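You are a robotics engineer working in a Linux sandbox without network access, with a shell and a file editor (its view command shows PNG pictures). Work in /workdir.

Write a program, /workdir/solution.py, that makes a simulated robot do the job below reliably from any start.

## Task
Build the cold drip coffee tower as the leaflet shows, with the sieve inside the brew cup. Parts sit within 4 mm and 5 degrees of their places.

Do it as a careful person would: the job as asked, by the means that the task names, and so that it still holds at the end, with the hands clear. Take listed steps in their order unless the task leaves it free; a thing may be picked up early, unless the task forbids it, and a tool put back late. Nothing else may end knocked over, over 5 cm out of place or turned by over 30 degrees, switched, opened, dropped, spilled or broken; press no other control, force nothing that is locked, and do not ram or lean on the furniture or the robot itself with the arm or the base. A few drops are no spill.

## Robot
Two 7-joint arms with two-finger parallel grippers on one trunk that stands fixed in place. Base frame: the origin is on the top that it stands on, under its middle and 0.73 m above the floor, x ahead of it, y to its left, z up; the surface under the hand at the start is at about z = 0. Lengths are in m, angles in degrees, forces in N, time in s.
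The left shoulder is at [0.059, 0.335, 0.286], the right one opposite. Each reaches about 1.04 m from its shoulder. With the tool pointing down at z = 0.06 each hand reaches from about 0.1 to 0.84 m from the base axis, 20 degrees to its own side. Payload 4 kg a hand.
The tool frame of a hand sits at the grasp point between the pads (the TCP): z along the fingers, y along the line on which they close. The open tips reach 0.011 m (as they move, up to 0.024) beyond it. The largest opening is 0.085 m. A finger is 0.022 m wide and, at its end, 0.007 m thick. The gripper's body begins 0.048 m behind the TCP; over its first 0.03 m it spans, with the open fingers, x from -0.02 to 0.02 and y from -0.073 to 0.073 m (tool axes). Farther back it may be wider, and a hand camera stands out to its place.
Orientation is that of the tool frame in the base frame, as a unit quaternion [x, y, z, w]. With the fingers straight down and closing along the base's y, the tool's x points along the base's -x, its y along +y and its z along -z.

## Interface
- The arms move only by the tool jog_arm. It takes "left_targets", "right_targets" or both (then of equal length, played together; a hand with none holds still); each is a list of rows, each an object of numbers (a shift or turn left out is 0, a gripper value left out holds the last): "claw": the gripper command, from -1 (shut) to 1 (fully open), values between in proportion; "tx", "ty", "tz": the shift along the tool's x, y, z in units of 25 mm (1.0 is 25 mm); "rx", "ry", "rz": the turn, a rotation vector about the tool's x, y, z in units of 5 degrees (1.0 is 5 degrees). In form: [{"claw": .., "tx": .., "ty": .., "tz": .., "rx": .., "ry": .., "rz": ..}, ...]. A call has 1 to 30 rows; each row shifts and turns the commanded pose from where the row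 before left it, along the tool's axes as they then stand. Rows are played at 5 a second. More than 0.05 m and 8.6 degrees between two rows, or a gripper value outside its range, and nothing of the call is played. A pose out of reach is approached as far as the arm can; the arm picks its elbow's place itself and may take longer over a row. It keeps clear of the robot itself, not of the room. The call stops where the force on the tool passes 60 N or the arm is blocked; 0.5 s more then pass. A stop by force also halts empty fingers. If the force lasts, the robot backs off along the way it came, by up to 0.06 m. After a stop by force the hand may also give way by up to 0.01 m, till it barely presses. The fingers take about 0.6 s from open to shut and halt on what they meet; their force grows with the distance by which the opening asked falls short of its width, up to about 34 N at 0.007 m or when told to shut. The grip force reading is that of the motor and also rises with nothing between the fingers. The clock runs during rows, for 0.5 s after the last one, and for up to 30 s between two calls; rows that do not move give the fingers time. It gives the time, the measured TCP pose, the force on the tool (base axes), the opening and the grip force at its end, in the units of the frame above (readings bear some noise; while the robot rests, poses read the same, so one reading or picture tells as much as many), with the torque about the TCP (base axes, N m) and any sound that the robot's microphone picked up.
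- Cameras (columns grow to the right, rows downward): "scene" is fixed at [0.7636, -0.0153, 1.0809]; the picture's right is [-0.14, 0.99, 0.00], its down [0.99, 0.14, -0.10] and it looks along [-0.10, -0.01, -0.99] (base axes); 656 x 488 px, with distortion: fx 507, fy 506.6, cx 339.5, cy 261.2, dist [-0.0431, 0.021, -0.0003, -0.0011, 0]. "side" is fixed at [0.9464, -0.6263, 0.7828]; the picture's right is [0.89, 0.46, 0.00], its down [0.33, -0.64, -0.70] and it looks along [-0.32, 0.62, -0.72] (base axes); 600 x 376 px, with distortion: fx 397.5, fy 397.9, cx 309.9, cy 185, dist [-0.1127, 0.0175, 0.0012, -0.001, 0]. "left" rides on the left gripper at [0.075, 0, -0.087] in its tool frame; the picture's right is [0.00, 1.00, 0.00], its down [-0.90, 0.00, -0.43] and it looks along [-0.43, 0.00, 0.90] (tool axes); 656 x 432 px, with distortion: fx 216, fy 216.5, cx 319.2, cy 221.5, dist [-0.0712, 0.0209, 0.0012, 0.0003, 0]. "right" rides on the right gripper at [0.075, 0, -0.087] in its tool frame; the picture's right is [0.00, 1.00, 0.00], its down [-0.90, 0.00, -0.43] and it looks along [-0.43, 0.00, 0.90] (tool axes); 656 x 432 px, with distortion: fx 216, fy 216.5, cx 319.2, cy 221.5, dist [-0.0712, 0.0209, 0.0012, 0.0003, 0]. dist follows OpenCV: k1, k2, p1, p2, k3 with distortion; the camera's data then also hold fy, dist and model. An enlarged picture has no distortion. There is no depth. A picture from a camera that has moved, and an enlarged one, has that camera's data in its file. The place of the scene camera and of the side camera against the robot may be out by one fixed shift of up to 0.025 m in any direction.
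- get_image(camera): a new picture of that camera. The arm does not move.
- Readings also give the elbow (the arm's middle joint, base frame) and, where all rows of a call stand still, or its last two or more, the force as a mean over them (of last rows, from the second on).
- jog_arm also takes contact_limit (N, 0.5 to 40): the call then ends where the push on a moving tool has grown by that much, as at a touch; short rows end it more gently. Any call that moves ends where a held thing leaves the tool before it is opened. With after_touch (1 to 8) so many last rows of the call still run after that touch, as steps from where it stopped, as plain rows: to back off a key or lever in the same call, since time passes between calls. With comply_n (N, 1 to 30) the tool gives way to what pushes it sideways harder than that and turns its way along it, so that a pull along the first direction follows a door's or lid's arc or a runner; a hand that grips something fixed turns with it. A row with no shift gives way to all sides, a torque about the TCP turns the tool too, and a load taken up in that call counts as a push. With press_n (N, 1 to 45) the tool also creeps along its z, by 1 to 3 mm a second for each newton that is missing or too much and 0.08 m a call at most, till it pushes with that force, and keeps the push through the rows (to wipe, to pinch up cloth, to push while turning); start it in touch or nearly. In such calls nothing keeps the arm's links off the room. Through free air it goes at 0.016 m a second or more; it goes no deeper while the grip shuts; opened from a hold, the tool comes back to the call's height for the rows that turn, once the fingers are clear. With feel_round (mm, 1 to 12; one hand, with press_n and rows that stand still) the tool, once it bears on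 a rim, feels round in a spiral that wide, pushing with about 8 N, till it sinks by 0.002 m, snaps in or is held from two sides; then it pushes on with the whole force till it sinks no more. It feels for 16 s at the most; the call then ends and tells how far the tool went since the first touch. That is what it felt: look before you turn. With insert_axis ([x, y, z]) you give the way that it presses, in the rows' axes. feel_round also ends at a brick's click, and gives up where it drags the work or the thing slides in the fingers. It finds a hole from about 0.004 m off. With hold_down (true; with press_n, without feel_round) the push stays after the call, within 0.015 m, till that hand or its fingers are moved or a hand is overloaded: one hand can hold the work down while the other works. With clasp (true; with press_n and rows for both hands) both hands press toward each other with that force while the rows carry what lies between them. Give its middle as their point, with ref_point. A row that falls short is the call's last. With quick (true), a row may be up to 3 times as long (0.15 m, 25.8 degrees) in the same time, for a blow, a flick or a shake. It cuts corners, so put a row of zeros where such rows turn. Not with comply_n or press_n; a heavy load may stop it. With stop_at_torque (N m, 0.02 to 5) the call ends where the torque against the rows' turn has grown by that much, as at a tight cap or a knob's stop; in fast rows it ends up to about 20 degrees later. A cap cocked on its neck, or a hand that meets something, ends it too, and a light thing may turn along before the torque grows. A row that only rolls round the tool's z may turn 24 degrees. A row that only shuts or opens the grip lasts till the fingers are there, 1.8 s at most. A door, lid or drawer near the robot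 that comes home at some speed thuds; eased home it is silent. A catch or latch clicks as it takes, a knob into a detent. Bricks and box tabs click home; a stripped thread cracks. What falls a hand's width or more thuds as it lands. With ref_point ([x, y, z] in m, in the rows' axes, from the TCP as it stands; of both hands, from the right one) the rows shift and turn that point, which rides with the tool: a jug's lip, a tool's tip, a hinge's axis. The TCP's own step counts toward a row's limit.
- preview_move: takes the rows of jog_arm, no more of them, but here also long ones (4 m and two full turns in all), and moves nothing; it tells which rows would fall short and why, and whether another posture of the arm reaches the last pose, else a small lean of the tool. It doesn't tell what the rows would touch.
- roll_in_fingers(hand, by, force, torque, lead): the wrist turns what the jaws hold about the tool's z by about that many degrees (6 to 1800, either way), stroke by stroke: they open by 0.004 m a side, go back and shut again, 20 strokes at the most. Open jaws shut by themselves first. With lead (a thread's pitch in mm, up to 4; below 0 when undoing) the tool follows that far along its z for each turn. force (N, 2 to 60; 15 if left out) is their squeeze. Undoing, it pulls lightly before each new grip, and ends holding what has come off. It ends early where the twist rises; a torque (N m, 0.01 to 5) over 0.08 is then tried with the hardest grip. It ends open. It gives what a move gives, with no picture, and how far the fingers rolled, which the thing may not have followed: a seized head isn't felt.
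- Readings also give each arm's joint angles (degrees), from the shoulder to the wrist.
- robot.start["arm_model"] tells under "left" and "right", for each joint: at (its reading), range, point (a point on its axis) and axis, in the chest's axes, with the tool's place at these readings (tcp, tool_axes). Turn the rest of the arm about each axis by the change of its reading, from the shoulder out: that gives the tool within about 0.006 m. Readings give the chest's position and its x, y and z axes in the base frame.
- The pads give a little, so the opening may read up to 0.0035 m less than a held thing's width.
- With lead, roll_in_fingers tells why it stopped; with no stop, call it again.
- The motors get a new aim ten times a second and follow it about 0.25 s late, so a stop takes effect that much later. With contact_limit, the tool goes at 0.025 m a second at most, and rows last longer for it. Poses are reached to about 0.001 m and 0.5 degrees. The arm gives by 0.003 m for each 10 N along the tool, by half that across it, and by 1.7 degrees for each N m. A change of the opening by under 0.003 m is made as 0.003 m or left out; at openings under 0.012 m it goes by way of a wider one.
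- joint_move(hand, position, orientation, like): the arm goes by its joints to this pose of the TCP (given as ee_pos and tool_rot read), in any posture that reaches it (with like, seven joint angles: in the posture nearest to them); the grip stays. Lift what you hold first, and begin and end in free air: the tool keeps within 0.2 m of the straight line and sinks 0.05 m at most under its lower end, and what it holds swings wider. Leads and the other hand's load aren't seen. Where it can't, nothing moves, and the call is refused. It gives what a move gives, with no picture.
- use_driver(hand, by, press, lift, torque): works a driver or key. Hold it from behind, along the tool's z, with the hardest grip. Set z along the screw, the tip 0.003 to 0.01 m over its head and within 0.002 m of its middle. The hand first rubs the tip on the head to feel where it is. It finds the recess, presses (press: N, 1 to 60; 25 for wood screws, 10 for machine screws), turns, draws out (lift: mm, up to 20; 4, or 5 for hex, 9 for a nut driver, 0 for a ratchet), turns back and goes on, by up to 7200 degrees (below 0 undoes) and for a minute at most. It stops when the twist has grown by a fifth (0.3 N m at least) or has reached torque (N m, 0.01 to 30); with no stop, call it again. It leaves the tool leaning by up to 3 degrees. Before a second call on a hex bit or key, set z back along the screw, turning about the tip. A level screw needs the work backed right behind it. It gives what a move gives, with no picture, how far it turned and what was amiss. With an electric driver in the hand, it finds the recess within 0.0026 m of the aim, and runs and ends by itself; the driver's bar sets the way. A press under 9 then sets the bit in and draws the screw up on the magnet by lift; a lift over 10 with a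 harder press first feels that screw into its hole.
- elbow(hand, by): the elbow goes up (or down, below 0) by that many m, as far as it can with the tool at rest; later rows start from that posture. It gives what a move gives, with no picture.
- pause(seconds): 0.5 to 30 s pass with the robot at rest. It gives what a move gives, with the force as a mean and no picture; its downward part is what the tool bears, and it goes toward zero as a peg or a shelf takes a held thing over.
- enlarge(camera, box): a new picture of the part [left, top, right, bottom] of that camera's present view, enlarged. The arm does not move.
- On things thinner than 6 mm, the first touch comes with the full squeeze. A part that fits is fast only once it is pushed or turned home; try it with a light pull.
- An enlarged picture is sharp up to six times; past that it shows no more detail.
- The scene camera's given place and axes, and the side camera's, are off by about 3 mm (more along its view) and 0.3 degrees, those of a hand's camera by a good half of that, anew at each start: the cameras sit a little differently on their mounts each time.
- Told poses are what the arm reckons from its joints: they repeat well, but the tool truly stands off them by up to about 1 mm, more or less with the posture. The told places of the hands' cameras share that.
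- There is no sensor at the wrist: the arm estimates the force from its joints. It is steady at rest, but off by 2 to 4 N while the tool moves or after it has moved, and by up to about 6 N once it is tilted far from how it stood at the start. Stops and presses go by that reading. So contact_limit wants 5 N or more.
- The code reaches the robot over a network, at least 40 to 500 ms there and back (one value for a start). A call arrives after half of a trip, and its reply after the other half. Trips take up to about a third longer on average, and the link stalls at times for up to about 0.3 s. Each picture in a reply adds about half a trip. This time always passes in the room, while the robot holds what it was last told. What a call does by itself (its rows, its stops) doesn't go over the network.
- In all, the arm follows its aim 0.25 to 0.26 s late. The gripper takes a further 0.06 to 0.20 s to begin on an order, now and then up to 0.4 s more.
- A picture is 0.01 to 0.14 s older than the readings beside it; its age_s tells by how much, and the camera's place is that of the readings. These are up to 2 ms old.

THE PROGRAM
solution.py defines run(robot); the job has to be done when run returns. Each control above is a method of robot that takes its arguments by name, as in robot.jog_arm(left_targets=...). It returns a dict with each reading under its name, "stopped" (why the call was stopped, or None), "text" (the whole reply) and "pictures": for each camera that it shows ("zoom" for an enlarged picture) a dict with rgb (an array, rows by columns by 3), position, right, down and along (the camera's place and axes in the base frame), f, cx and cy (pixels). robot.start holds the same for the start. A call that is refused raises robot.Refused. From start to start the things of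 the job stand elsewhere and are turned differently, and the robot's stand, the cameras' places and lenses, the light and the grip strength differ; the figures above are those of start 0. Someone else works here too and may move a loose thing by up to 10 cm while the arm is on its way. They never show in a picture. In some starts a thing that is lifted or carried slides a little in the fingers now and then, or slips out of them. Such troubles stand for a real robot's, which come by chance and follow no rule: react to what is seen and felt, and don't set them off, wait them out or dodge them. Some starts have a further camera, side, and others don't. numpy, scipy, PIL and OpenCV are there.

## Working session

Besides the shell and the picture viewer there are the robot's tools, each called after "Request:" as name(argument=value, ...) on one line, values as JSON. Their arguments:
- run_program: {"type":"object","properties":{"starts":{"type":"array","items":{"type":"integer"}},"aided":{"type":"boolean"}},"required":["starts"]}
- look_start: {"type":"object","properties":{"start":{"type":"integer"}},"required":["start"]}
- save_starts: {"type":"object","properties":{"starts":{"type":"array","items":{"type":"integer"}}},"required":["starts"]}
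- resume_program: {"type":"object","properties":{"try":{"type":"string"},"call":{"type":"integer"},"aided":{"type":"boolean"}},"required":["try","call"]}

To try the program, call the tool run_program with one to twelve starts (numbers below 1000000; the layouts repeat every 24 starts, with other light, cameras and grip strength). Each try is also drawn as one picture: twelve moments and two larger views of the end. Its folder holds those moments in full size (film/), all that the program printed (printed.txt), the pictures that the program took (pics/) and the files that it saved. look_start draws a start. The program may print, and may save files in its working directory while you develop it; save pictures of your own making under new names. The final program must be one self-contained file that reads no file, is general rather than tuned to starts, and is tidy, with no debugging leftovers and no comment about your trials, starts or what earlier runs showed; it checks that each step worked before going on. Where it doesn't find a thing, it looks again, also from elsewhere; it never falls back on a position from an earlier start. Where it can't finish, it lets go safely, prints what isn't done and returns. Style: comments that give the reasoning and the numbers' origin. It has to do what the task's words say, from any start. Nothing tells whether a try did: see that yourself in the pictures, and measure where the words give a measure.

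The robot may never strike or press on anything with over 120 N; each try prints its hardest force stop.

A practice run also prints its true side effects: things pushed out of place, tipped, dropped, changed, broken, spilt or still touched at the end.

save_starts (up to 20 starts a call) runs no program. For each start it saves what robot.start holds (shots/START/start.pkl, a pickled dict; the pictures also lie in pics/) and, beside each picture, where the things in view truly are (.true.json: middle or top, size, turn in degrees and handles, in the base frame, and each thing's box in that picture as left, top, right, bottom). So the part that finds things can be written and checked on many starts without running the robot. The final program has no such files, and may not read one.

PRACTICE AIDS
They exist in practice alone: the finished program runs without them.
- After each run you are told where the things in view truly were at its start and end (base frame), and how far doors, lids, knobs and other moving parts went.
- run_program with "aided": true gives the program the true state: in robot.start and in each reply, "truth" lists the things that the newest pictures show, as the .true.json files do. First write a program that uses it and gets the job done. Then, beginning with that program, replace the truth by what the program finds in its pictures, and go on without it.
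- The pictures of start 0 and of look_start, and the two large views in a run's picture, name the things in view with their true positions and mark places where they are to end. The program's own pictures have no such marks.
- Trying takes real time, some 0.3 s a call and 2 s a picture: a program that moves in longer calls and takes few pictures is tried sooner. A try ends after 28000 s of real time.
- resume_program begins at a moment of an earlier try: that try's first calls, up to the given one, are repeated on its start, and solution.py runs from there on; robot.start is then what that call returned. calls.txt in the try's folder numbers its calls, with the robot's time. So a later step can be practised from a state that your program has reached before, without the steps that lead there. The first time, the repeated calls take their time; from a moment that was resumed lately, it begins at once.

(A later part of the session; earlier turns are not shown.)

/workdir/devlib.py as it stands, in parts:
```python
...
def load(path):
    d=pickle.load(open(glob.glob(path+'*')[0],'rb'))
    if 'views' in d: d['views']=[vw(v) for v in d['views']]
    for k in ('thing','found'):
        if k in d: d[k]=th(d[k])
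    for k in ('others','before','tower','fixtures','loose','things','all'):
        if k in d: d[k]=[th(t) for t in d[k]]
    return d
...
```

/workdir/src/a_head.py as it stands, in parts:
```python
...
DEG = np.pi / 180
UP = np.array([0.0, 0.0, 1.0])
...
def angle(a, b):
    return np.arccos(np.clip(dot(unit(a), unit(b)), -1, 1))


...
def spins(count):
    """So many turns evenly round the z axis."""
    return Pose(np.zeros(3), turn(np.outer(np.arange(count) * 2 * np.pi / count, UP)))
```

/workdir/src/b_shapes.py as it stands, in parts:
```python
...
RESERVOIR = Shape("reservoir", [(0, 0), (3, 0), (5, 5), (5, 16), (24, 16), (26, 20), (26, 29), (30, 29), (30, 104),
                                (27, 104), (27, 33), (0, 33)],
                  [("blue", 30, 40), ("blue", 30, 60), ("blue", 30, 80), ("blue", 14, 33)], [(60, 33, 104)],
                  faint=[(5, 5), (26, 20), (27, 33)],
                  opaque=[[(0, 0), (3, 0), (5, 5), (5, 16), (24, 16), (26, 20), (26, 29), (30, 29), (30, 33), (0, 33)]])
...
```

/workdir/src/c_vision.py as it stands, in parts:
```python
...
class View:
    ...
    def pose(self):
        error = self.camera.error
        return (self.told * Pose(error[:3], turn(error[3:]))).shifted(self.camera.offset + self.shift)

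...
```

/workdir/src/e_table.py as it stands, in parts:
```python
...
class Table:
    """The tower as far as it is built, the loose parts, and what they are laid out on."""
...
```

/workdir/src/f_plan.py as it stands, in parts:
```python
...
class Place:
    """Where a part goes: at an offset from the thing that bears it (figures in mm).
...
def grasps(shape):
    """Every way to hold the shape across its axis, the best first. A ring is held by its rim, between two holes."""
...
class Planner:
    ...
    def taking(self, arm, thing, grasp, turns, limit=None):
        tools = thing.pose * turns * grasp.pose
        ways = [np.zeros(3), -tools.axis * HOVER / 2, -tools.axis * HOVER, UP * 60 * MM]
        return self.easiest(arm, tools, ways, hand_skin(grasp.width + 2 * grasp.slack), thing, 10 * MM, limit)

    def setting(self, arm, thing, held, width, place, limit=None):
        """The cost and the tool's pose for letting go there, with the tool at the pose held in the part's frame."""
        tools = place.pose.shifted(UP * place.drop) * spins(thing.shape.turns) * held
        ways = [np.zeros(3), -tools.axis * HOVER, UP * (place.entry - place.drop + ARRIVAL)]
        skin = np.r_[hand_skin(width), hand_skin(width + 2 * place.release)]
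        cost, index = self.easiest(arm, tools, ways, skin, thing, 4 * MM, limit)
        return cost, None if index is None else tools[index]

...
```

```bash
cd /workdir; cat >> devlib.py <<'E'
import io
class _Up(pickle.Unpickler):
    def persistent_load(self, i):
        if i[0] == 'robot': return None
        if i[0] == 'image': return np.zeros(i[1], np.uint8)
        if i[0] == 'class': return globals()[i[1]]
        return next(s for s in globals().values() if isinstance(s, Shape) and s.name == i[1])
def snap(run,key):
    f=sorted(glob.glob(f'/workdir/runs/{run}/s*{key}*.pkl'))[0]
    job=_Up(open(f,'rb')).load()
    for k,v in vars(Table()).items(): vars(job.table).setdefault(k,v)
    return job
def desc(t): return '%s %s tilt %.1f' % (t.shape.name, np.round(t.pose.p * 1000, 1), angle(t.pose.axis, UP) / DEG)
E
python - <<'E'
from devlib import *
for r in ('016_start6','016_start8'):
  for k in ('step1.','step5','step12','step13','step14','step15'):
    j=snap(r,k.rstrip('.')+('' if k[-1]!='.' else '')) if k!='step1.' else snap(r,'ready')
    print(r,k,[tuple(np.round(t.pose.p[:2]*1000,1).tolist()) for i,t in enumerate(j.table.tower) if i in (0,5,12,13,14,15)])
j=snap('016_start11','ready'); t=[x for x in j.table.loose if x.shape is RESERVOIR][0]
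print(desc(t),t.middle,t.pose.axis)
import collections
def diag(j,t,place):
  for arm in j.arms:
    res=collections.defaultdict(lambda:[0,0,0,0])
    for g in grasps(RESERVOIR):
        tilt=round(np.sign(g.pose.R[0,2]*-1 or 1)*angle(g.pose.axis,-UP)/DEG)
        a=j.plan.taking(arm,t,g,spins(24),np.inf)[1] is not None
        b=j.plan.setting(arm,t,g.pose,g.width,place,np.inf)[1] is not None
        r=res[tilt]; r[0]+=1; r[1]+=a; r[2]+=b; r[3]+=a and b
    print(arm.name,{k:v for k,v in sorted(res.items()) if abs(k)>=30})
diag(j,t,Place(j.table.stand,(0,0,1),16))
j=snap('016_start11','step12'); t=[x for x in j.table.loose if x.shape is RESERVOIR][0]
diag(j,t,Place(j.table.tower[12],(0,0,-20),29))
E
```

```text
016_start6 step1. [(549.9, -25.4)]
016_start6 step5 [(550.3, -25.7), (550.5, -25.7)]
016_start6 step12 [(549.1, -25.7), (549.3, -25.7), (549.3, -25.7)]
016_start6 step13 [(549.3, -25.8), (549.5, -25.8), (549.5, -25.9), (549.1, -25.8)]
016_start6 step14 [(548.9, -25.7), (549.1, -25.7), (549.0, -25.8), (548.6, -25.6), (547.9, -26.0)]
016_start6 step15 [(548.3, -26.5), (548.5, -26.5), (548.4, -26.5), (548.0, -26.4), (547.3, -26.8), (546.9, -27.2)]
016_start8 step1. [(549.8, -25.1)]
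016_start8 step5 [(549.2, -25.8), (550.0, -26.1)]
016_start8 step12 [(549.7, -25.7), (550.5, -26.0), (550.3, -25.9)]
016_start8 step13 [(549.1, -24.9), (549.8, -25.2), (549.6, -25.1), (549.0, -24.9)]
016_start8 step14 [(548.5, -25.7), (549.3, -26.0), (549.0, -25.9), (548.4, -25.7), (548.4, -25.9)]
016_start8 step15 [(547.8, -25.5), (548.5, -25.8), (548.3, -25.7), (547.7, -25.6), (547.7, -25.7), (547.8, -25.2)]
reservoir [532.8 204.3  44.8] tilt 91.7 [0.5794 0.1813 0.0433] [ 0.8962 -0.4427 -0.0296]
left {-120: [30, 10, 0, 0], -105: [32, 12, 0, 0], -90: [28, 5, 0, 0], -75: [32, 0, 8, 0], -60: [34, 0, 28, 0], -45: [36, 0, 36, 0], -30: [28, 0, 28, 0], 30: [28, 0, 28, 0], 45: [36, 0, 36, 0], 60: [34, 0, 10, 0], 75: [32, 8, 0, 0], 90: [28, 23, 0, 0], 105: [32, 23, 0, 0], 120: [30, 10, 0, 0]}
right {-120: [30, 15, 0, 0], -105: [32, 3, 0, 0], -90: [28, 2, 0, 0], -75: [32, 0, 12, 0], -60: [34, 0, 26, 0], -45: [36, 0, 36, 0], -30: [28, 0, 28, 0], 30: [28, 0, 28, 0], 45: [36, 0, 36, 0], 60: [34, 0, 34, 0], 75: [32, 0, 28, 0], 90: [28, 2, 0, 0], 105: [32, 3, 0, 0], 120: [30, 15, 0, 0]}
left {-120: [30, 1, 0, 0], -105: [32, 3, 0, 0], -90: [28, 2, 0, 0], -75: [32, 0, 28, 0], -60: [34, 0, 30, 0], -45: [36, 0, 32, 0], -30: [28, 0, 28, 0], 30: [28, 0, 28, 0], 45: [36, 0, 32, 0], 60: [34, 0, 30, 0], 75: [32, 0, 28, 0], 90: [28, 2, 0, 0], 105: [32, 3, 0, 0], 120: [30, 1, 0, 0]}
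right {-120: [30, 0, 0, 0], -105: [32, 0, 2, 0], -90: [28, 0, 20, 0], -75: [32, 0, 28, 0], -60: [34, 0, 30, 0], -45: [36, 0, 32, 0], -30: [28, 0, 28, 0], 30: [28, 0, 28, 0], 45: [36, 0, 32, 0], 60: [34, 0, 30, 0], 75: [32, 0, 28, 0], 90: [28, 0, 20, 0], 105: [32, 0, 12, 0], 120: [30, 0, 0, 0]}
```

```bash
cd /workdir; ls; wc -l src/*.py; ls runs | tail -20; cat mk.sh; cat dev/hook.py; cat res.py
```

```text
__pycache__
bench.py
cal9.pkl
dev
devlib.py
ed.py
fitm.py
meas1.py
mk.sh
mont.py
old
pics
res.py
runs
shots
showpk.py
sl.py
sm.py
solution.py
src
start0
sum.py
sum2.py
sz.py
t1.py
t10.py
t11.py
t12.py
t13.py
t14.py
t15.py
t2.py
t3.py
t4.py
t5.py
t6.py
t7.py
t8.py
t9.py
  110 src/a_head.py
  182 src/b_shapes.py
  370 src/c_vision.py
  190 src/d_arm.py
  145 src/e_table.py
  191 src/f_plan.py
  448 src/g_job.py
 1636 total
012_start2
012_start28
013_start2
014_start2
015_start1
015_start3
015_start4
015_start7
016_start0
016_start10
016_start11
016_start12
016_start13
016_start14
016_start15
016_start16
016_start5
016_start6
016_start8
016_start9
#!/bin/bash
# mk.sh [extra files]: builds solution.py; with no argument the clean program
cd /workdir; cat src/*.py "$@" > solution.py; python -m py_compile solution.py


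# ================= development hook (never in the final program)
import pickle as _pk, time as _tm, traceback as _tb, os as _os
_LOG = open('log.txt', 'w'); _S = dict(n=0, job=None, t0=_tm.time())
np.set_printoptions(precision=2, suppress=True, linewidth=200)
def log(*a):
    j = _S['job']; print('%6.1f' % (j.arms[0].readings['time_s'] if j else 0), *a, file=_LOG, flush=True)
def _th(t):
    return (t.shape.name, np.array(t.pose.p), np.array(t.pose.R))
def _vw(v):
    return dict(pic=dict(rgb=cv2.imencode('.png', (v.rgb * 255 + 0.5).astype(np.uint8))[1], position=np.array(v.told.p), right=np.array(v.told.R[:, 0]), down=np.array(v.told.R[:, 1]),
                         along=np.array(v.told.R[:, 2]), f=v.f, cx=v.centre[0], cy=v.centre[1]), name=v.camera.name, error=v.camera.error.copy(), offset=np.array(v.camera.offset), mat=v.camera.mat,
                shift=np.array(v.shift), hands=[(np.array(h.pose.p), np.array(h.pose.R), h.low, h.high) for h in v.hands])
def _dump(tag, **kw):
    _S['n'] += 1; name = 'd%03d_%s.pkl' % (_S['n'], tag.replace(' ', '_'))
    _pk.dump(kw, open(name, 'wb')); return name
def _desc(t):
    return '%s %s tilt %.1f' % (t.shape.name, np.round(t.pose.p * 1000, 1), angle(t.pose.axis, UP) / DEG)
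def _wrap(owner, name, after=None, before=None):
    old = owner[name] if isinstance(owner, dict) else getattr(owner, name)
    def new(*a, **k):
        t = _tm.process_time(); b = before(*a, **k) if before else None
        r = old(*a, **k)
        if after: after(r, b, _tm.process_time() - t, *a, **k)
        return r
    if isinstance(owner, dict): owner[name] = new
    else: setattr(owner, name, new)
def _loc(r, b, dt, views, thing, others, coarse, fine, coloured=False, count=3):
    if coloured: return
    n = _dump('loc_' + thing.shape.name, views=[_vw(v) for v in views], thing=_th(thing), found=_th(r[0]), others=[_th(o) for o in others], coarse=coarse, fine=fine)
    log('  locate', n[:4], _desc(r[0]), 'moved', (r[0].middle - thing.middle) * 1000, '%.1fdeg' % (norm(turn_between(thing.pose.R, r[0].pose.R)) / DEG), 'agr', np.array([agreement([v], [r[0]], others) for v in views]), 'shifts', *[v.shift * 1000 for v in views], '%.1fs' % dt)
_wrap(globals(), 'locate', _loc)
def _gather(r, b, dt, self, views, places, tilts=(0,)):
    if len(b) + len(self.tower) == 16: return
    n = _dump('gather', views=[_vw(v) for v in views], places=places, tilts=tilts, before=b, tower=[_th(t) for t in self.tower], fixtures=[_th(t) for t in self.fixtures], loose=[_th(t) for t in self.loose], level=self.level, truth=_S['truth'])
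    log('gather', n[:4], '%.1fs' % dt, 'missing', [s.name for s in self.missing()])
    for t in self.loose[len(b):]: log('   ', _desc(t), '%.2f' % likeness([best_view(views, t.middle)], t, self.things(t)))
_wrap(Table, 'gather', _gather, lambda self, *a: [_th(t) for t in self.loose])
def _confirm(r, b, dt, self, views, things):
    n = _dump('confirm', views=[_vw(v) for v in views], things=[_th(t) for t in things], all=[_th(t) for t in self.things()]) if r else '-'
    log('  confirm', n[:4], [(t.shape.name, round(float(likeness([best_view(views, t.middle)], t, self.things(t))), 2)) for t in things], 'ABSENT' * bool(r), [t.shape.name for t in r])
_wrap(Table, 'confirm', _confirm)
_wrap(Table, 'note_fixtures', lambda r, b, dt, self, *a: log('stand', self.stand and _desc(self.stand)))
_wrap(globals(), 'calibrate', lambda r, b, dt, views, *a: log('calibrate', views[0].camera.name, _desc(r), views[0].camera.error[:3] * 1000, views[0].camera.error[3:] / DEG, np.array([agreement([v], [r], ()) for v in views]), *[v.shift * 1000 for v in views]))
_wrap(Planner, 'choose', lambda r, b, dt, *a: log('CHOOSE', r and (r[0].name, _desc(r[1]), 'tilt %.0f' % (angle(r[2].pose.axis, -UP) / DEG), r[2].pose.p * 1000, 'slack', r[2].slack, 'cost %.2f' % r[2].cost), '%.1fs' % dt))
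def _move(r, b, dt, self, goal, *a, **k):
    e = norm(self.pose.p - goal.p) * 1000
    j = np.array(self.readings[self.name + '_joint angles'])
    if _S.get('verbose') or e > 2 or np.any(np.abs(j) > (168, 120, 168, 142, 168, 114, 170)):
        log('    move', self.name, goal.p, 'err %.1f mm %.2f deg' % (e, norm(turn_between(self.pose.R, goal.R)) / DEG), 'j', j.round().astype(int), 'pred', np.round(np.array(self.posture(self.pose)[1:]) / DEG).astype(int), 'strain %.2f' % self.strain(self.pose))
_wrap(Arm, 'move', _move)
_wrap(Arm, 'feel', lambda r, b, dt, self, *a: log('  feel', self.name, 'left %.1f' % (r * 1000), 'F', np.array(self.readings[self.name + '_ft_force']), 'j', np.round(self.readings[self.name + '_joint angles']).astype(int), self.readings['stopped'] or ''))
_wrap(Arm, 'grip', lambda r, b, dt, self, w: log('  grip', self.name, '%.1f -> %.1f' % (w * 1000, self.opening * 1000), self.readings[self.name + '_gripper_force']))
def _jog(r, b, dt, self, *a, **k):
    t = self.readings['text'].split('time_s')[0].strip()
    snd = [l for l in self.readings['text'].split('\n') if 'sound' in l.lower() or 'heard' in l.lower()]
    if len(t) > 2 or snd: log('    TEXT', t[:200], snd)
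_wrap(Arm, 'jog', _jog)
_wrap(Planner, 'route', lambda r, b, dt, self, arm, goal: (dt > 3 or _S.get('verbose')) and log('    route', arm.name, len(r), '%.1fs' % dt))
_wrap(Job, 'insert', lambda r, b, dt, self, arm, place, d: log('  insert', r, 'miss %.1f' % (self.miss(arm.load, place, place.drop) * 1000)))
_wrap(Job, 'next_step', lambda r, b, dt, self: log('PLACED', _desc(self.table.tower[-1]), 'cpu %.0f real %.0f' % (dt, _tm.time() - _S['t0'])))
_old_trouble = Trouble.__init__
def _tr(self, msg): _old_trouble(self, msg); log('TROUBLE', msg)
Trouble.__init__ = _tr
def dev(job, robot):
    job.build(); job.finish()
# ---- snapshots for resume_program
import io as _io, base64 as _b64, zlib as _zl
class _Pk(_pk.Pickler):
    def persistent_id(self, o):
        if o is _S.get('robot'): return ('robot',)
        if isinstance(o, Shape): return ('shape', o.name)
        if isinstance(o, type) and globals().get(o.__name__) is o: return ('class', o.__name__)
        if isinstance(o, np.ndarray) and o.dtype == np.uint8 and o.ndim == 3: return ('image', o.shape)
class _Up(_pk.Unpickler):
    def persistent_load(self, i):
        if i[0] == 'robot': return _S['robot']
        if i[0] == 'image': return np.zeros(i[1], np.uint8)
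        if i[0] == 'class': return globals()[i[1]]
        return next(s for s in globals().values() if isinstance(s, Shape) and s.name == i[1])
def _snap(tag):
    f = _io.BytesIO(); _Pk(f).dump(_S['job']); name = 's%04d_%s.pkl' % (_S['calls'], tag.replace(' ', '_'))
    open(name, 'wb').write(f.getvalue()); log('SNAP', name)
_SEEN = {}
def _truth(tr):
    _S['truth'] = tr; j = _S['job']
    for t in (tr['things'] if isinstance(tr, dict) else tr):
        if t['name'] in ('green counter mat', 'platter'): continue
        c = np.array(t.get('centre', (0, 0, 0))); old = _SEEN.setdefault(t['name'], [])
        if not any(norm(c - o) < 0.004 for o in old):
            old.append(c)
            if _S['calls'] > 12 and not any(norm(x.middle - c) < 0.004 for x in j.table.things()) and not any(a.load and norm(a.load.middle - c) < 0.004 for a in j.arms): log('      TRUTH', t['name'], c * 1000, 'tilt', t.get('tilt'))
class _Counted:
    def __init__(self, robot): self._r = robot; self.start = robot.start; self.Refused = robot.Refused
    def __getattr__(self, name):
        def call(**k):
            _S['calls'] += 1
            if _S.get('pending'): _truth(_S.pop('pending'))
            r = getattr(self._r, name)(**k)
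            if r.get('truth'): _S['pending'] = r['truth']; _S['truth'] = r['truth']
            return r
        return call
_wrap(Job, 'next_step', lambda r, b, dt, self: _snap('step%d' % (len(self.table.tower) - 1)))
_wrap(Job, 'get_ready', lambda r, b, dt, self: _snap('ready'))
_wrap(Job, 'survey', None, lambda self: _snap('survey'))
_RESUME = None
def run(robot):
    robot = _S['robot'] = _Counted(robot); _S['truth'] = robot.start.get('truth'); _S['calls'] = 0
    if _RESUME:
        _S['calls'] = _RESUME[0]; job = _Up(_io.BytesIO(_zl.decompress(_b64.b64decode(_RESUME[1])))).load()
        fresh = Table()
        for k, v in vars(fresh).items(): vars(job.table).setdefault(k, v)
    else:
        job = Job(robot)
    _S['job'] = job
    try:
        if _RESUME and 'survey' in _RESUME[2]:
            job.failures = min(job.failures, 1); job.survey()
        dev(job, robot)
    except Exception:
        log(_tb.format_exc()); print(_tb.format_exc()[-1200:])
    log('END real %.0f' % (_tm.time() - _S['t0']))
# res.py RUN call : builds a dev solution.py that resumes from that snapshot
import sys,glob,base64,zlib,os
f=glob.glob(f'/workdir/runs/{sys.argv[1]}/s{int(sys.argv[2]):04d}_*.pkl')[0]
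open('/workdir/dev/resume.py','w').write('_RESUME = (%d, %r, %r)\n'%(int(sys.argv[2]),base64.b64encode(zlib.compress(open(f,'rb').read())),os.path.basename(f)))
os.system('/workdir/mk.sh dev/hook.py dev/resume.py '+' '.join(sys.argv[3:])); print(f)
```

```bash
cd /workdir; cat src/a_head.py src/b_shapes.py
```

```text
"""Builds the cold drip coffee tower."""
import functools
import itertools

import cv2
import numpy as np
from scipy.spatial.transform import Rotation

MM = 0.001
DEG = np.pi / 180
UP = np.array([0.0, 0.0, 1.0])
HANDS = ("left", "right")


class Trouble(Exception):
    """A step did not work."""


# ---------------------------------------------------------------- geometry

def norm(v):
    return np.linalg.norm(v, axis=-1)


def dot(a, b):
    return np.sum(a * b, -1)


def unit(v):
    v = np.asarray(v, float)
    return v / np.maximum(norm(v), 1e-12)[..., None]


def turn(vector):
    """The matrix of a rotation vector (radians)."""
    return Rotation.from_rotvec(vector).as_matrix()


def turn_between(a, b):
    """The rotation vector, in the axes of a, that takes orientation a to b."""
    return Rotation.from_matrix(np.swapaxes(a, -1, -2) @ b).as_rotvec()


def angle(a, b):
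    return np.arccos(np.clip(dot(unit(a), unit(b)), -1, 1))


def swing(a, b):
    """The shortest rotation vector that takes direction a to b."""
    return unit(np.cross(a, b)) * angle(a, b)


def frame_on(axis, hint=(1.0, 0.0, 0.0)):
    """A frame with its z along axis and its x as near to hint as it can be."""
    z = unit(axis)
    x = np.asarray(hint, float) - z * (z @ hint)
    x = unit(x if norm(x) > 1e-3 else np.cross(z, (0.3, 0.9, 0.1)))
    return np.stack([x, np.cross(z, x), z], 1)


def around(count, start=0.0):
    """So many unit vectors evenly round the z axis."""
    t = start + np.arange(count) * 2 * np.pi / count
    return np.stack([np.cos(t), np.sin(t), 0 * t], 1)


class Pose:
    """A place p and an orientation R, or a whole stack of them; a * b is b as seen from a's parent."""

    def __init__(self, p, R=np.eye(3)):
        p, R = np.array(p, float), np.array(R, float)
        stack = np.broadcast_shapes(p.shape[:-1], R.shape[:-2])
        self.p, self.R = np.broadcast_to(p, stack + (3,)), np.broadcast_to(R, stack + (3, 3))

    def __mul__(self, other):
        return Pose(self.p + np.einsum("...ij,...j->...i", self.R, other.p), self.R @ other.R)

    def __getitem__(self, index):
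        return Pose(self.p[index], self.R[index])

    @property
    def axis(self):
        return self.R[..., 2]

    def inverse(self):
        return Pose(-self.R.T @ self.p, self.R.T)

    def at(self, local):
        return np.asarray(local) @ np.swapaxes(self.R, -1, -2) + (self.p if self.p.ndim == 1 else self.p[:, None])

    def local(self, points):
        return (np.asarray(points) - self.p) @ self.R

    def shifted(self, by):
        return Pose(self.p + by, self.R)

    def raised_to(self, z):
        return self.shifted(UP * (z - self.p[2]))

    def twisted(self, twist, about):
        """Turned about that point by the rotation vector twist[3:], then shifted by twist[:3]."""
        R = turn(twist[3:])
        return Pose(about + R @ (self.p - about) + twist[:3], R @ self.R)


def spins(count):
    """So many turns evenly round the z axis."""
    return Pose(np.zeros(3), turn(np.outer(np.arange(count) * 2 * np.pi / count, UP)))


# ---------------------------------------------------------------- the parts

class Shape:
    """A turned part. All figures are given in mm, with z = 0 at the part's lower end.

    outline: its (r, z) section, counter-clockwise.
    paint:   (colour, r, z) of spots on the outline that tell it from other round things.
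    grips:   (width, z0, z1) of the stretches that the pads may hold.
    faint:   corners of the outline that show no edge to be trusted.
    opaque:  the sections that block the view, where part of it is glass.
    holes:   radius of the three post holes on the pitch circle.
    """
    CELL, BORDER = 0.5 * MM, 50 * MM

    def __init__(self, name, outline, paint=(), grips=(), faint=(), opaque=None, holes=None):
        self.name = name
        self.outline = np.array(outline, float) * MM
        self.paint = [(colour, r * MM, z * MM) for colour, r, z in paint]
        self.grips = np.array(grips, float).reshape(-1, 3) * MM
        self.corners = [corner for corner, raw in zip(self.outline, outline) if raw[0] > 0 and raw not in faint]
        self.holes = holes and holes * MM
        self.turns = 3 if holes else 24  # how many ways round its axis it may be taken or set
        self.radius, self.height = self.outline.max(0)
        self.bound = np.hypot(self.radius, self.height / 2)
        self.sides = list(zip(self.outline, np.roll(self.outline, -1, 0)))
        self.walls = MM * np.array([(a, b) for section in opaque or [outline]
                                    for a, b in zip(section, section[1:] + section[:1]) if a[0] or b[0]], float)
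        section = np.zeros((int((self.height + 2 * self.BORDER) / self.CELL),
                            int((self.radius + self.BORDER) / self.CELL)), np.uint8)
        cv2.fillPoly(section, [np.round((self.outline + (0, self.BORDER)) / self.CELL).astype(np.int32)], 1)
        self.gaps = self.CELL * (cv2.distanceTransform(1 - section, cv2.DIST_L2, 5)
                                 - cv2.distanceTransform(section, cv2.DIST_L2, 5))
        self.skin = np.concatenate([r * around(max(6, int(2 * np.pi * r / (8 * MM)))) + UP * z for a, b in self.sides
                                    for r, z in np.linspace(a, b, 1 + int(norm(b - a) / (8 * MM)), endpoint=False)])

    def gap(self, points):
        """The distance of points (part frame) from the part: below 0 inside, and not told beyond BORDER."""
        rows = np.clip((points[..., 2] + self.BORDER) / self.CELL + 0.5, 0, self.gaps.shape[0] - 1)
        columns = np.minimum(np.hypot(points[..., 0], points[..., 1]) / self.CELL + 0.5, self.gaps.shape[1] - 1)
        return self.gaps[rows.astype(int), columns.astype(int)]

    def blocks(self, points, eye):
        """Which points (part frame) the part hides from the eye."""
        hidden = np.zeros(len(points), bool)
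        way = unit(eye - points)
        near = norm(np.cross(UP * self.height / 2 - points, way)) < self.bound
        p, d = points[near].T[..., None], way[near].T[..., None]
        # Each wall lies on the cone dz * r = level + dr * z, which a ray meets at the roots of a quadratic.
        (r0, z0), (dr, dz) = self.walls[:, 0].T, (self.walls[:, 1] - self.walls[:, 0]).T
        level = dz * r0 + dr * (p[2] - z0)
        a = dz ** 2 * (d[0] ** 2 + d[1] ** 2) - (dr * d[2]) ** 2 + 1e-30
        b = dz ** 2 * (p[0] * d[0] + p[1] * d[1]) - dr * d[2] * level
        c = dz ** 2 * (p[0] ** 2 + p[1] ** 2) - level ** 2
        for sign in (-1, 1):
            t = (sign * np.sqrt(np.maximum(b * b - a * c, 0)) - b) / a
            q = p + t * d
            r, z = np.hypot(q[0], q[1]) - r0, q[2] - z0
            along, across = (r * dr + z * dz) / (dr ** 2 + dz ** 2), (r * dz - z * dr) / np.hypot(dr, dz)
            hidden[near] |= ((t > 0.3 * MM) & (along > 0) & (along < 1) & (np.abs(across) < 0.005 * MM)).any(1)
        return hidden

    def edges(self, eye, spacing):
        """Points and tangents (part frame) along the creases and side outlines, as they lie for that eye."""
        points, tangents = [], []
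        circles = [(r, UP * z) for r, z in self.corners]
        if self.holes:
            faces = [z for r, z in self.outline if r == self.radius]
            face = max(faces) if eye[2] > 0 else min(faces)
            circles += [(self.holes, PITCH * way + UP * face) for way in around(3)]
        for r, centre in circles:
            ways = around(int(np.clip(2 * np.pi * r / spacing, 8, 100)))
            points.append(centre + r * ways)
            tangents.append(np.cross(UP, ways))
        distance, bearing = np.hypot(eye[0], eye[1]), np.arctan2(eye[1], eye[0])
        for (r0, z0), (r1, z1) in self.sides:
            if z1 - z0 < 2 * MM:
                continue
            # The outline lies where the wall's normal is square to the line of sight.
            cosine = (r0 + (r1 - r0) / (z1 - z0) * (eye[2] - z0)) / max(distance, 1e-6)
            if abs(cosine) >= 1:
                continue
            for side in (-1, 1):
                way = around(1, bearing + side * np.arccos(cosine))[0]
                a, b = r0 * way + UP * z0, r1 * way + UP * z1
                count = int(np.clip(norm(np.cross(b - a, unit(eye - a))) / spacing, 1, 40))
                points.append(a + (b - a) * ((np.arange(count) + 0.5) / count)[:, None])
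                tangents.append(np.tile(unit(b - a), (count, 1)))
        return np.concatenate(points), np.concatenate(tangents)

    def resting(self, middle, axis, level):
        """The pose with the middle over that point and the lowest corner on that level."""
        pose = Pose(np.asarray(middle) - unit(axis) * self.height / 2, frame_on(axis))
        lowest = np.min(self.outline[:, 1] * pose.axis[2] - self.outline[:, 0] * np.hypot(*pose.axis[:2]))
        return pose.shifted(UP * (level - lowest - pose.p[2]))


# The sizes were measured on enlarged pictures of the parts.
PITCH = 60 * MM  # radius of the circle on which the three posts stand
BASE = Shape("base", [(0, 0), (80, 0), (80, 20), (37.2, 20), (37.2, 25), (34.4, 25), (31.4, 22), (31.4, 20), (0, 20)],
             [("dark", 50, 20), ("dark", 72, 20), ("dark", 15, 20)], faint=[(80, 0), (31.4, 22)], holes=6.4)
CARAFE = Shape("carafe", [(0, 0), (27.5, 0), (30, 3), (30, 50.5), (23, 66.5), (23, 82), (19, 82), (19, 66.5), (0, 66.5)],
               [("black", 21, 82)], [(46, 66.5, 82), (60, 3, 50.5)], faint=[(27.5, 0), (30, 3)],
               opaque=[[(19, 66.5), (23, 66.5), (23, 82), (19, 82)]])
LONG_POST = Shape("long post", [(0, 0), (4, 0), (6, 3), (6, 14), (11, 14), (11, 130), (4.9, 130), (4.9, 146),
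                                (2.7, 152), (0, 152)],
                  [("light", 11, 40), ("light", 11, 75), ("light", 11, 110), ("light", 9, 130)], [(22, 14, 130)],
                  faint=[(6, 3), (4.9, 146)])
# The flat pad in a ring's hole bears on its two edges, which makes the rim 2.3 mm wider to hold.
RING = Shape("ring", [(26.8, 0), (78, 0), (78, 9), (26.8, 9)], [("dark", 36, 9), ("dark", 72, 9)], [(53.5, 0, 9)],
             holes=5.6)
CUP = Shape("cup", [(0, 0), (24.3, 0), (26, 2), (26, 32), (32, 32), (32, 36), (26, 36), (26, 60), (24, 60), (23, 59),
                    (23, 4.5), (0, 4.5)],
            [("grey", 29, 36), ("grey", 25, 60), ("grey", 12, 4.5)], [(52, 36, 60)], faint=[(24.3, 0), (23, 59)])
SIEVE = Shape("sieve", [(0, 0), (21.3, 0), (22, 0.8), (22, 3.6), (20, 4), (3, 4), (3, 31.5), (7, 31.5), (7, 42), (6, 44),
                        (0, 44)],
              [("grey", 19, 4), ("grey", 12, 4), ("brass", 3, 44)], [(14, 31.5, 43)], faint=[(21.3, 0), (7, 42)])
DISH = Shape("dish", [(0, 0), (22.5, 0), (22.5, 7), (27, 7), (27, 22), (25, 22), (23, 20), (23, 11.6), (0, 11.6)],
             [("grey", 26, 22), ("grey", 4, 11.6), ("grey", 21, 11.6)], [(54, 7, 22)], faint=[(22.5, 0), (23, 20)])
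SHORT_POST = Shape("short post", [(0, 15), (5.2, 15), (5.2, 2), (6.7, 0), (11, 0), (11, 85), (4.5, 85), (4.5, 94),
                                  (2.5, 99), (0, 99)],
                   [("dark", 11, 20), ("dark", 11, 45), ("dark", 11, 70), ("dark", 9, 85)], [(22, 0, 85)],
                   faint=[(5.2, 15), (5.2, 2), (4.5, 94)])
RESERVOIR = Shape("reservoir", [(0, 0), (3, 0), (5, 5), (5, 16), (24, 16), (26, 20), (26, 29), (30, 29), (30, 104),
                                (27, 104), (27, 33), (0, 33)],
                  [("blue", 30, 40), ("blue", 30, 60), ("blue", 30, 80), ("blue", 14, 33)], [(60, 33, 104)],
                  faint=[(5, 5), (26, 20), (27, 33)],
                  opaque=[[(0, 0), (3, 0), (5, 5), (5, 16), (24, 16), (26, 20), (26, 29), (30, 29), (30, 33), (0, 33)]])
LID = Shape("lid", [(3.5, 0), (24.7, 0), (26.5, 2.5), (26.5, 7), (30, 7), (30, 19), (5.6, 19), (3.5, 16.5)],
            [("light", 11, 19), ("light", 24, 19), ("light", 11, 0), ("light", 21, 0)], [(60, 7, 19)], faint=[(26.5, 2.5)])
ROD = Shape("rod", [(0, 0), (1, 0), (3, 6), (3, 81), (7.8, 81), (7.8, 96), (6.8, 97), (0, 97)],
            [("brass", 4, 97), ("light", 7.8, 89)], [(16, 81, 97)], faint=[(1, 0), (3, 6)])
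STAND = Shape("stand", [(17, 0), (30, 0), (30, 17), (17, 17)], [("light", 24, 17)])
# What the parts are laid out on counts only as something to keep off, so these sizes are rounded up.
RACK = Shape("rack", [(0, 0), (32, 0), (32, 14.5), (0, 14.5)])
BLOCK = Shape("block", [(0, 0), (22, 0), (22, 30), (0, 30)])
BARS = Shape("bars", [(31, 0), (73, 0), (73, 9), (31, 9)])


class Thing:
    """A shape at a pose."""

    def __init__(self, shape, pose):
        self.shape, self.pose = shape, pose

    @property
    def middle(self):
        return self.pose.at(UP * self.shape.height / 2)

    @property
    def skin(self):
        return self.pose.at(self.shape.skin)

    def box(self, margin):
        """The low and high corners of a box round the thing."""
        axis = self.pose.axis
        half = np.abs(axis) * self.shape.height / 2 + np.sqrt(np.maximum(1 - axis ** 2, 0)) * self.shape.radius + margin
        return self.middle - half, self.middle + half

    def surroundings(self, margin):
        """The thing's outside, pushed out by the margin."""
        skin = self.skin
        return skin + margin * unit(skin - self.middle)

    @property
    def upright(self):
        return angle(self.pose.axis, UP) < 8 * DEG

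    def matches(self, other):
        """Whether the other is the same shape at much the same pose."""
        return (other.shape is self.shape and norm(self.middle - other.middle) < 12 * MM
                and angle(self.pose.axis, other.pose.axis) < 25 * DEG)

    def gap(self, points):
        return self.shape.gap(self.pose.local(points))

    def blocks(self, points, eye):
        return self.shape.blocks(self.pose.local(points), self.pose.local(eye))

    def twisted(self, twist, about):
        return Thing(self.shape, self.pose.twisted(twist, about))
```

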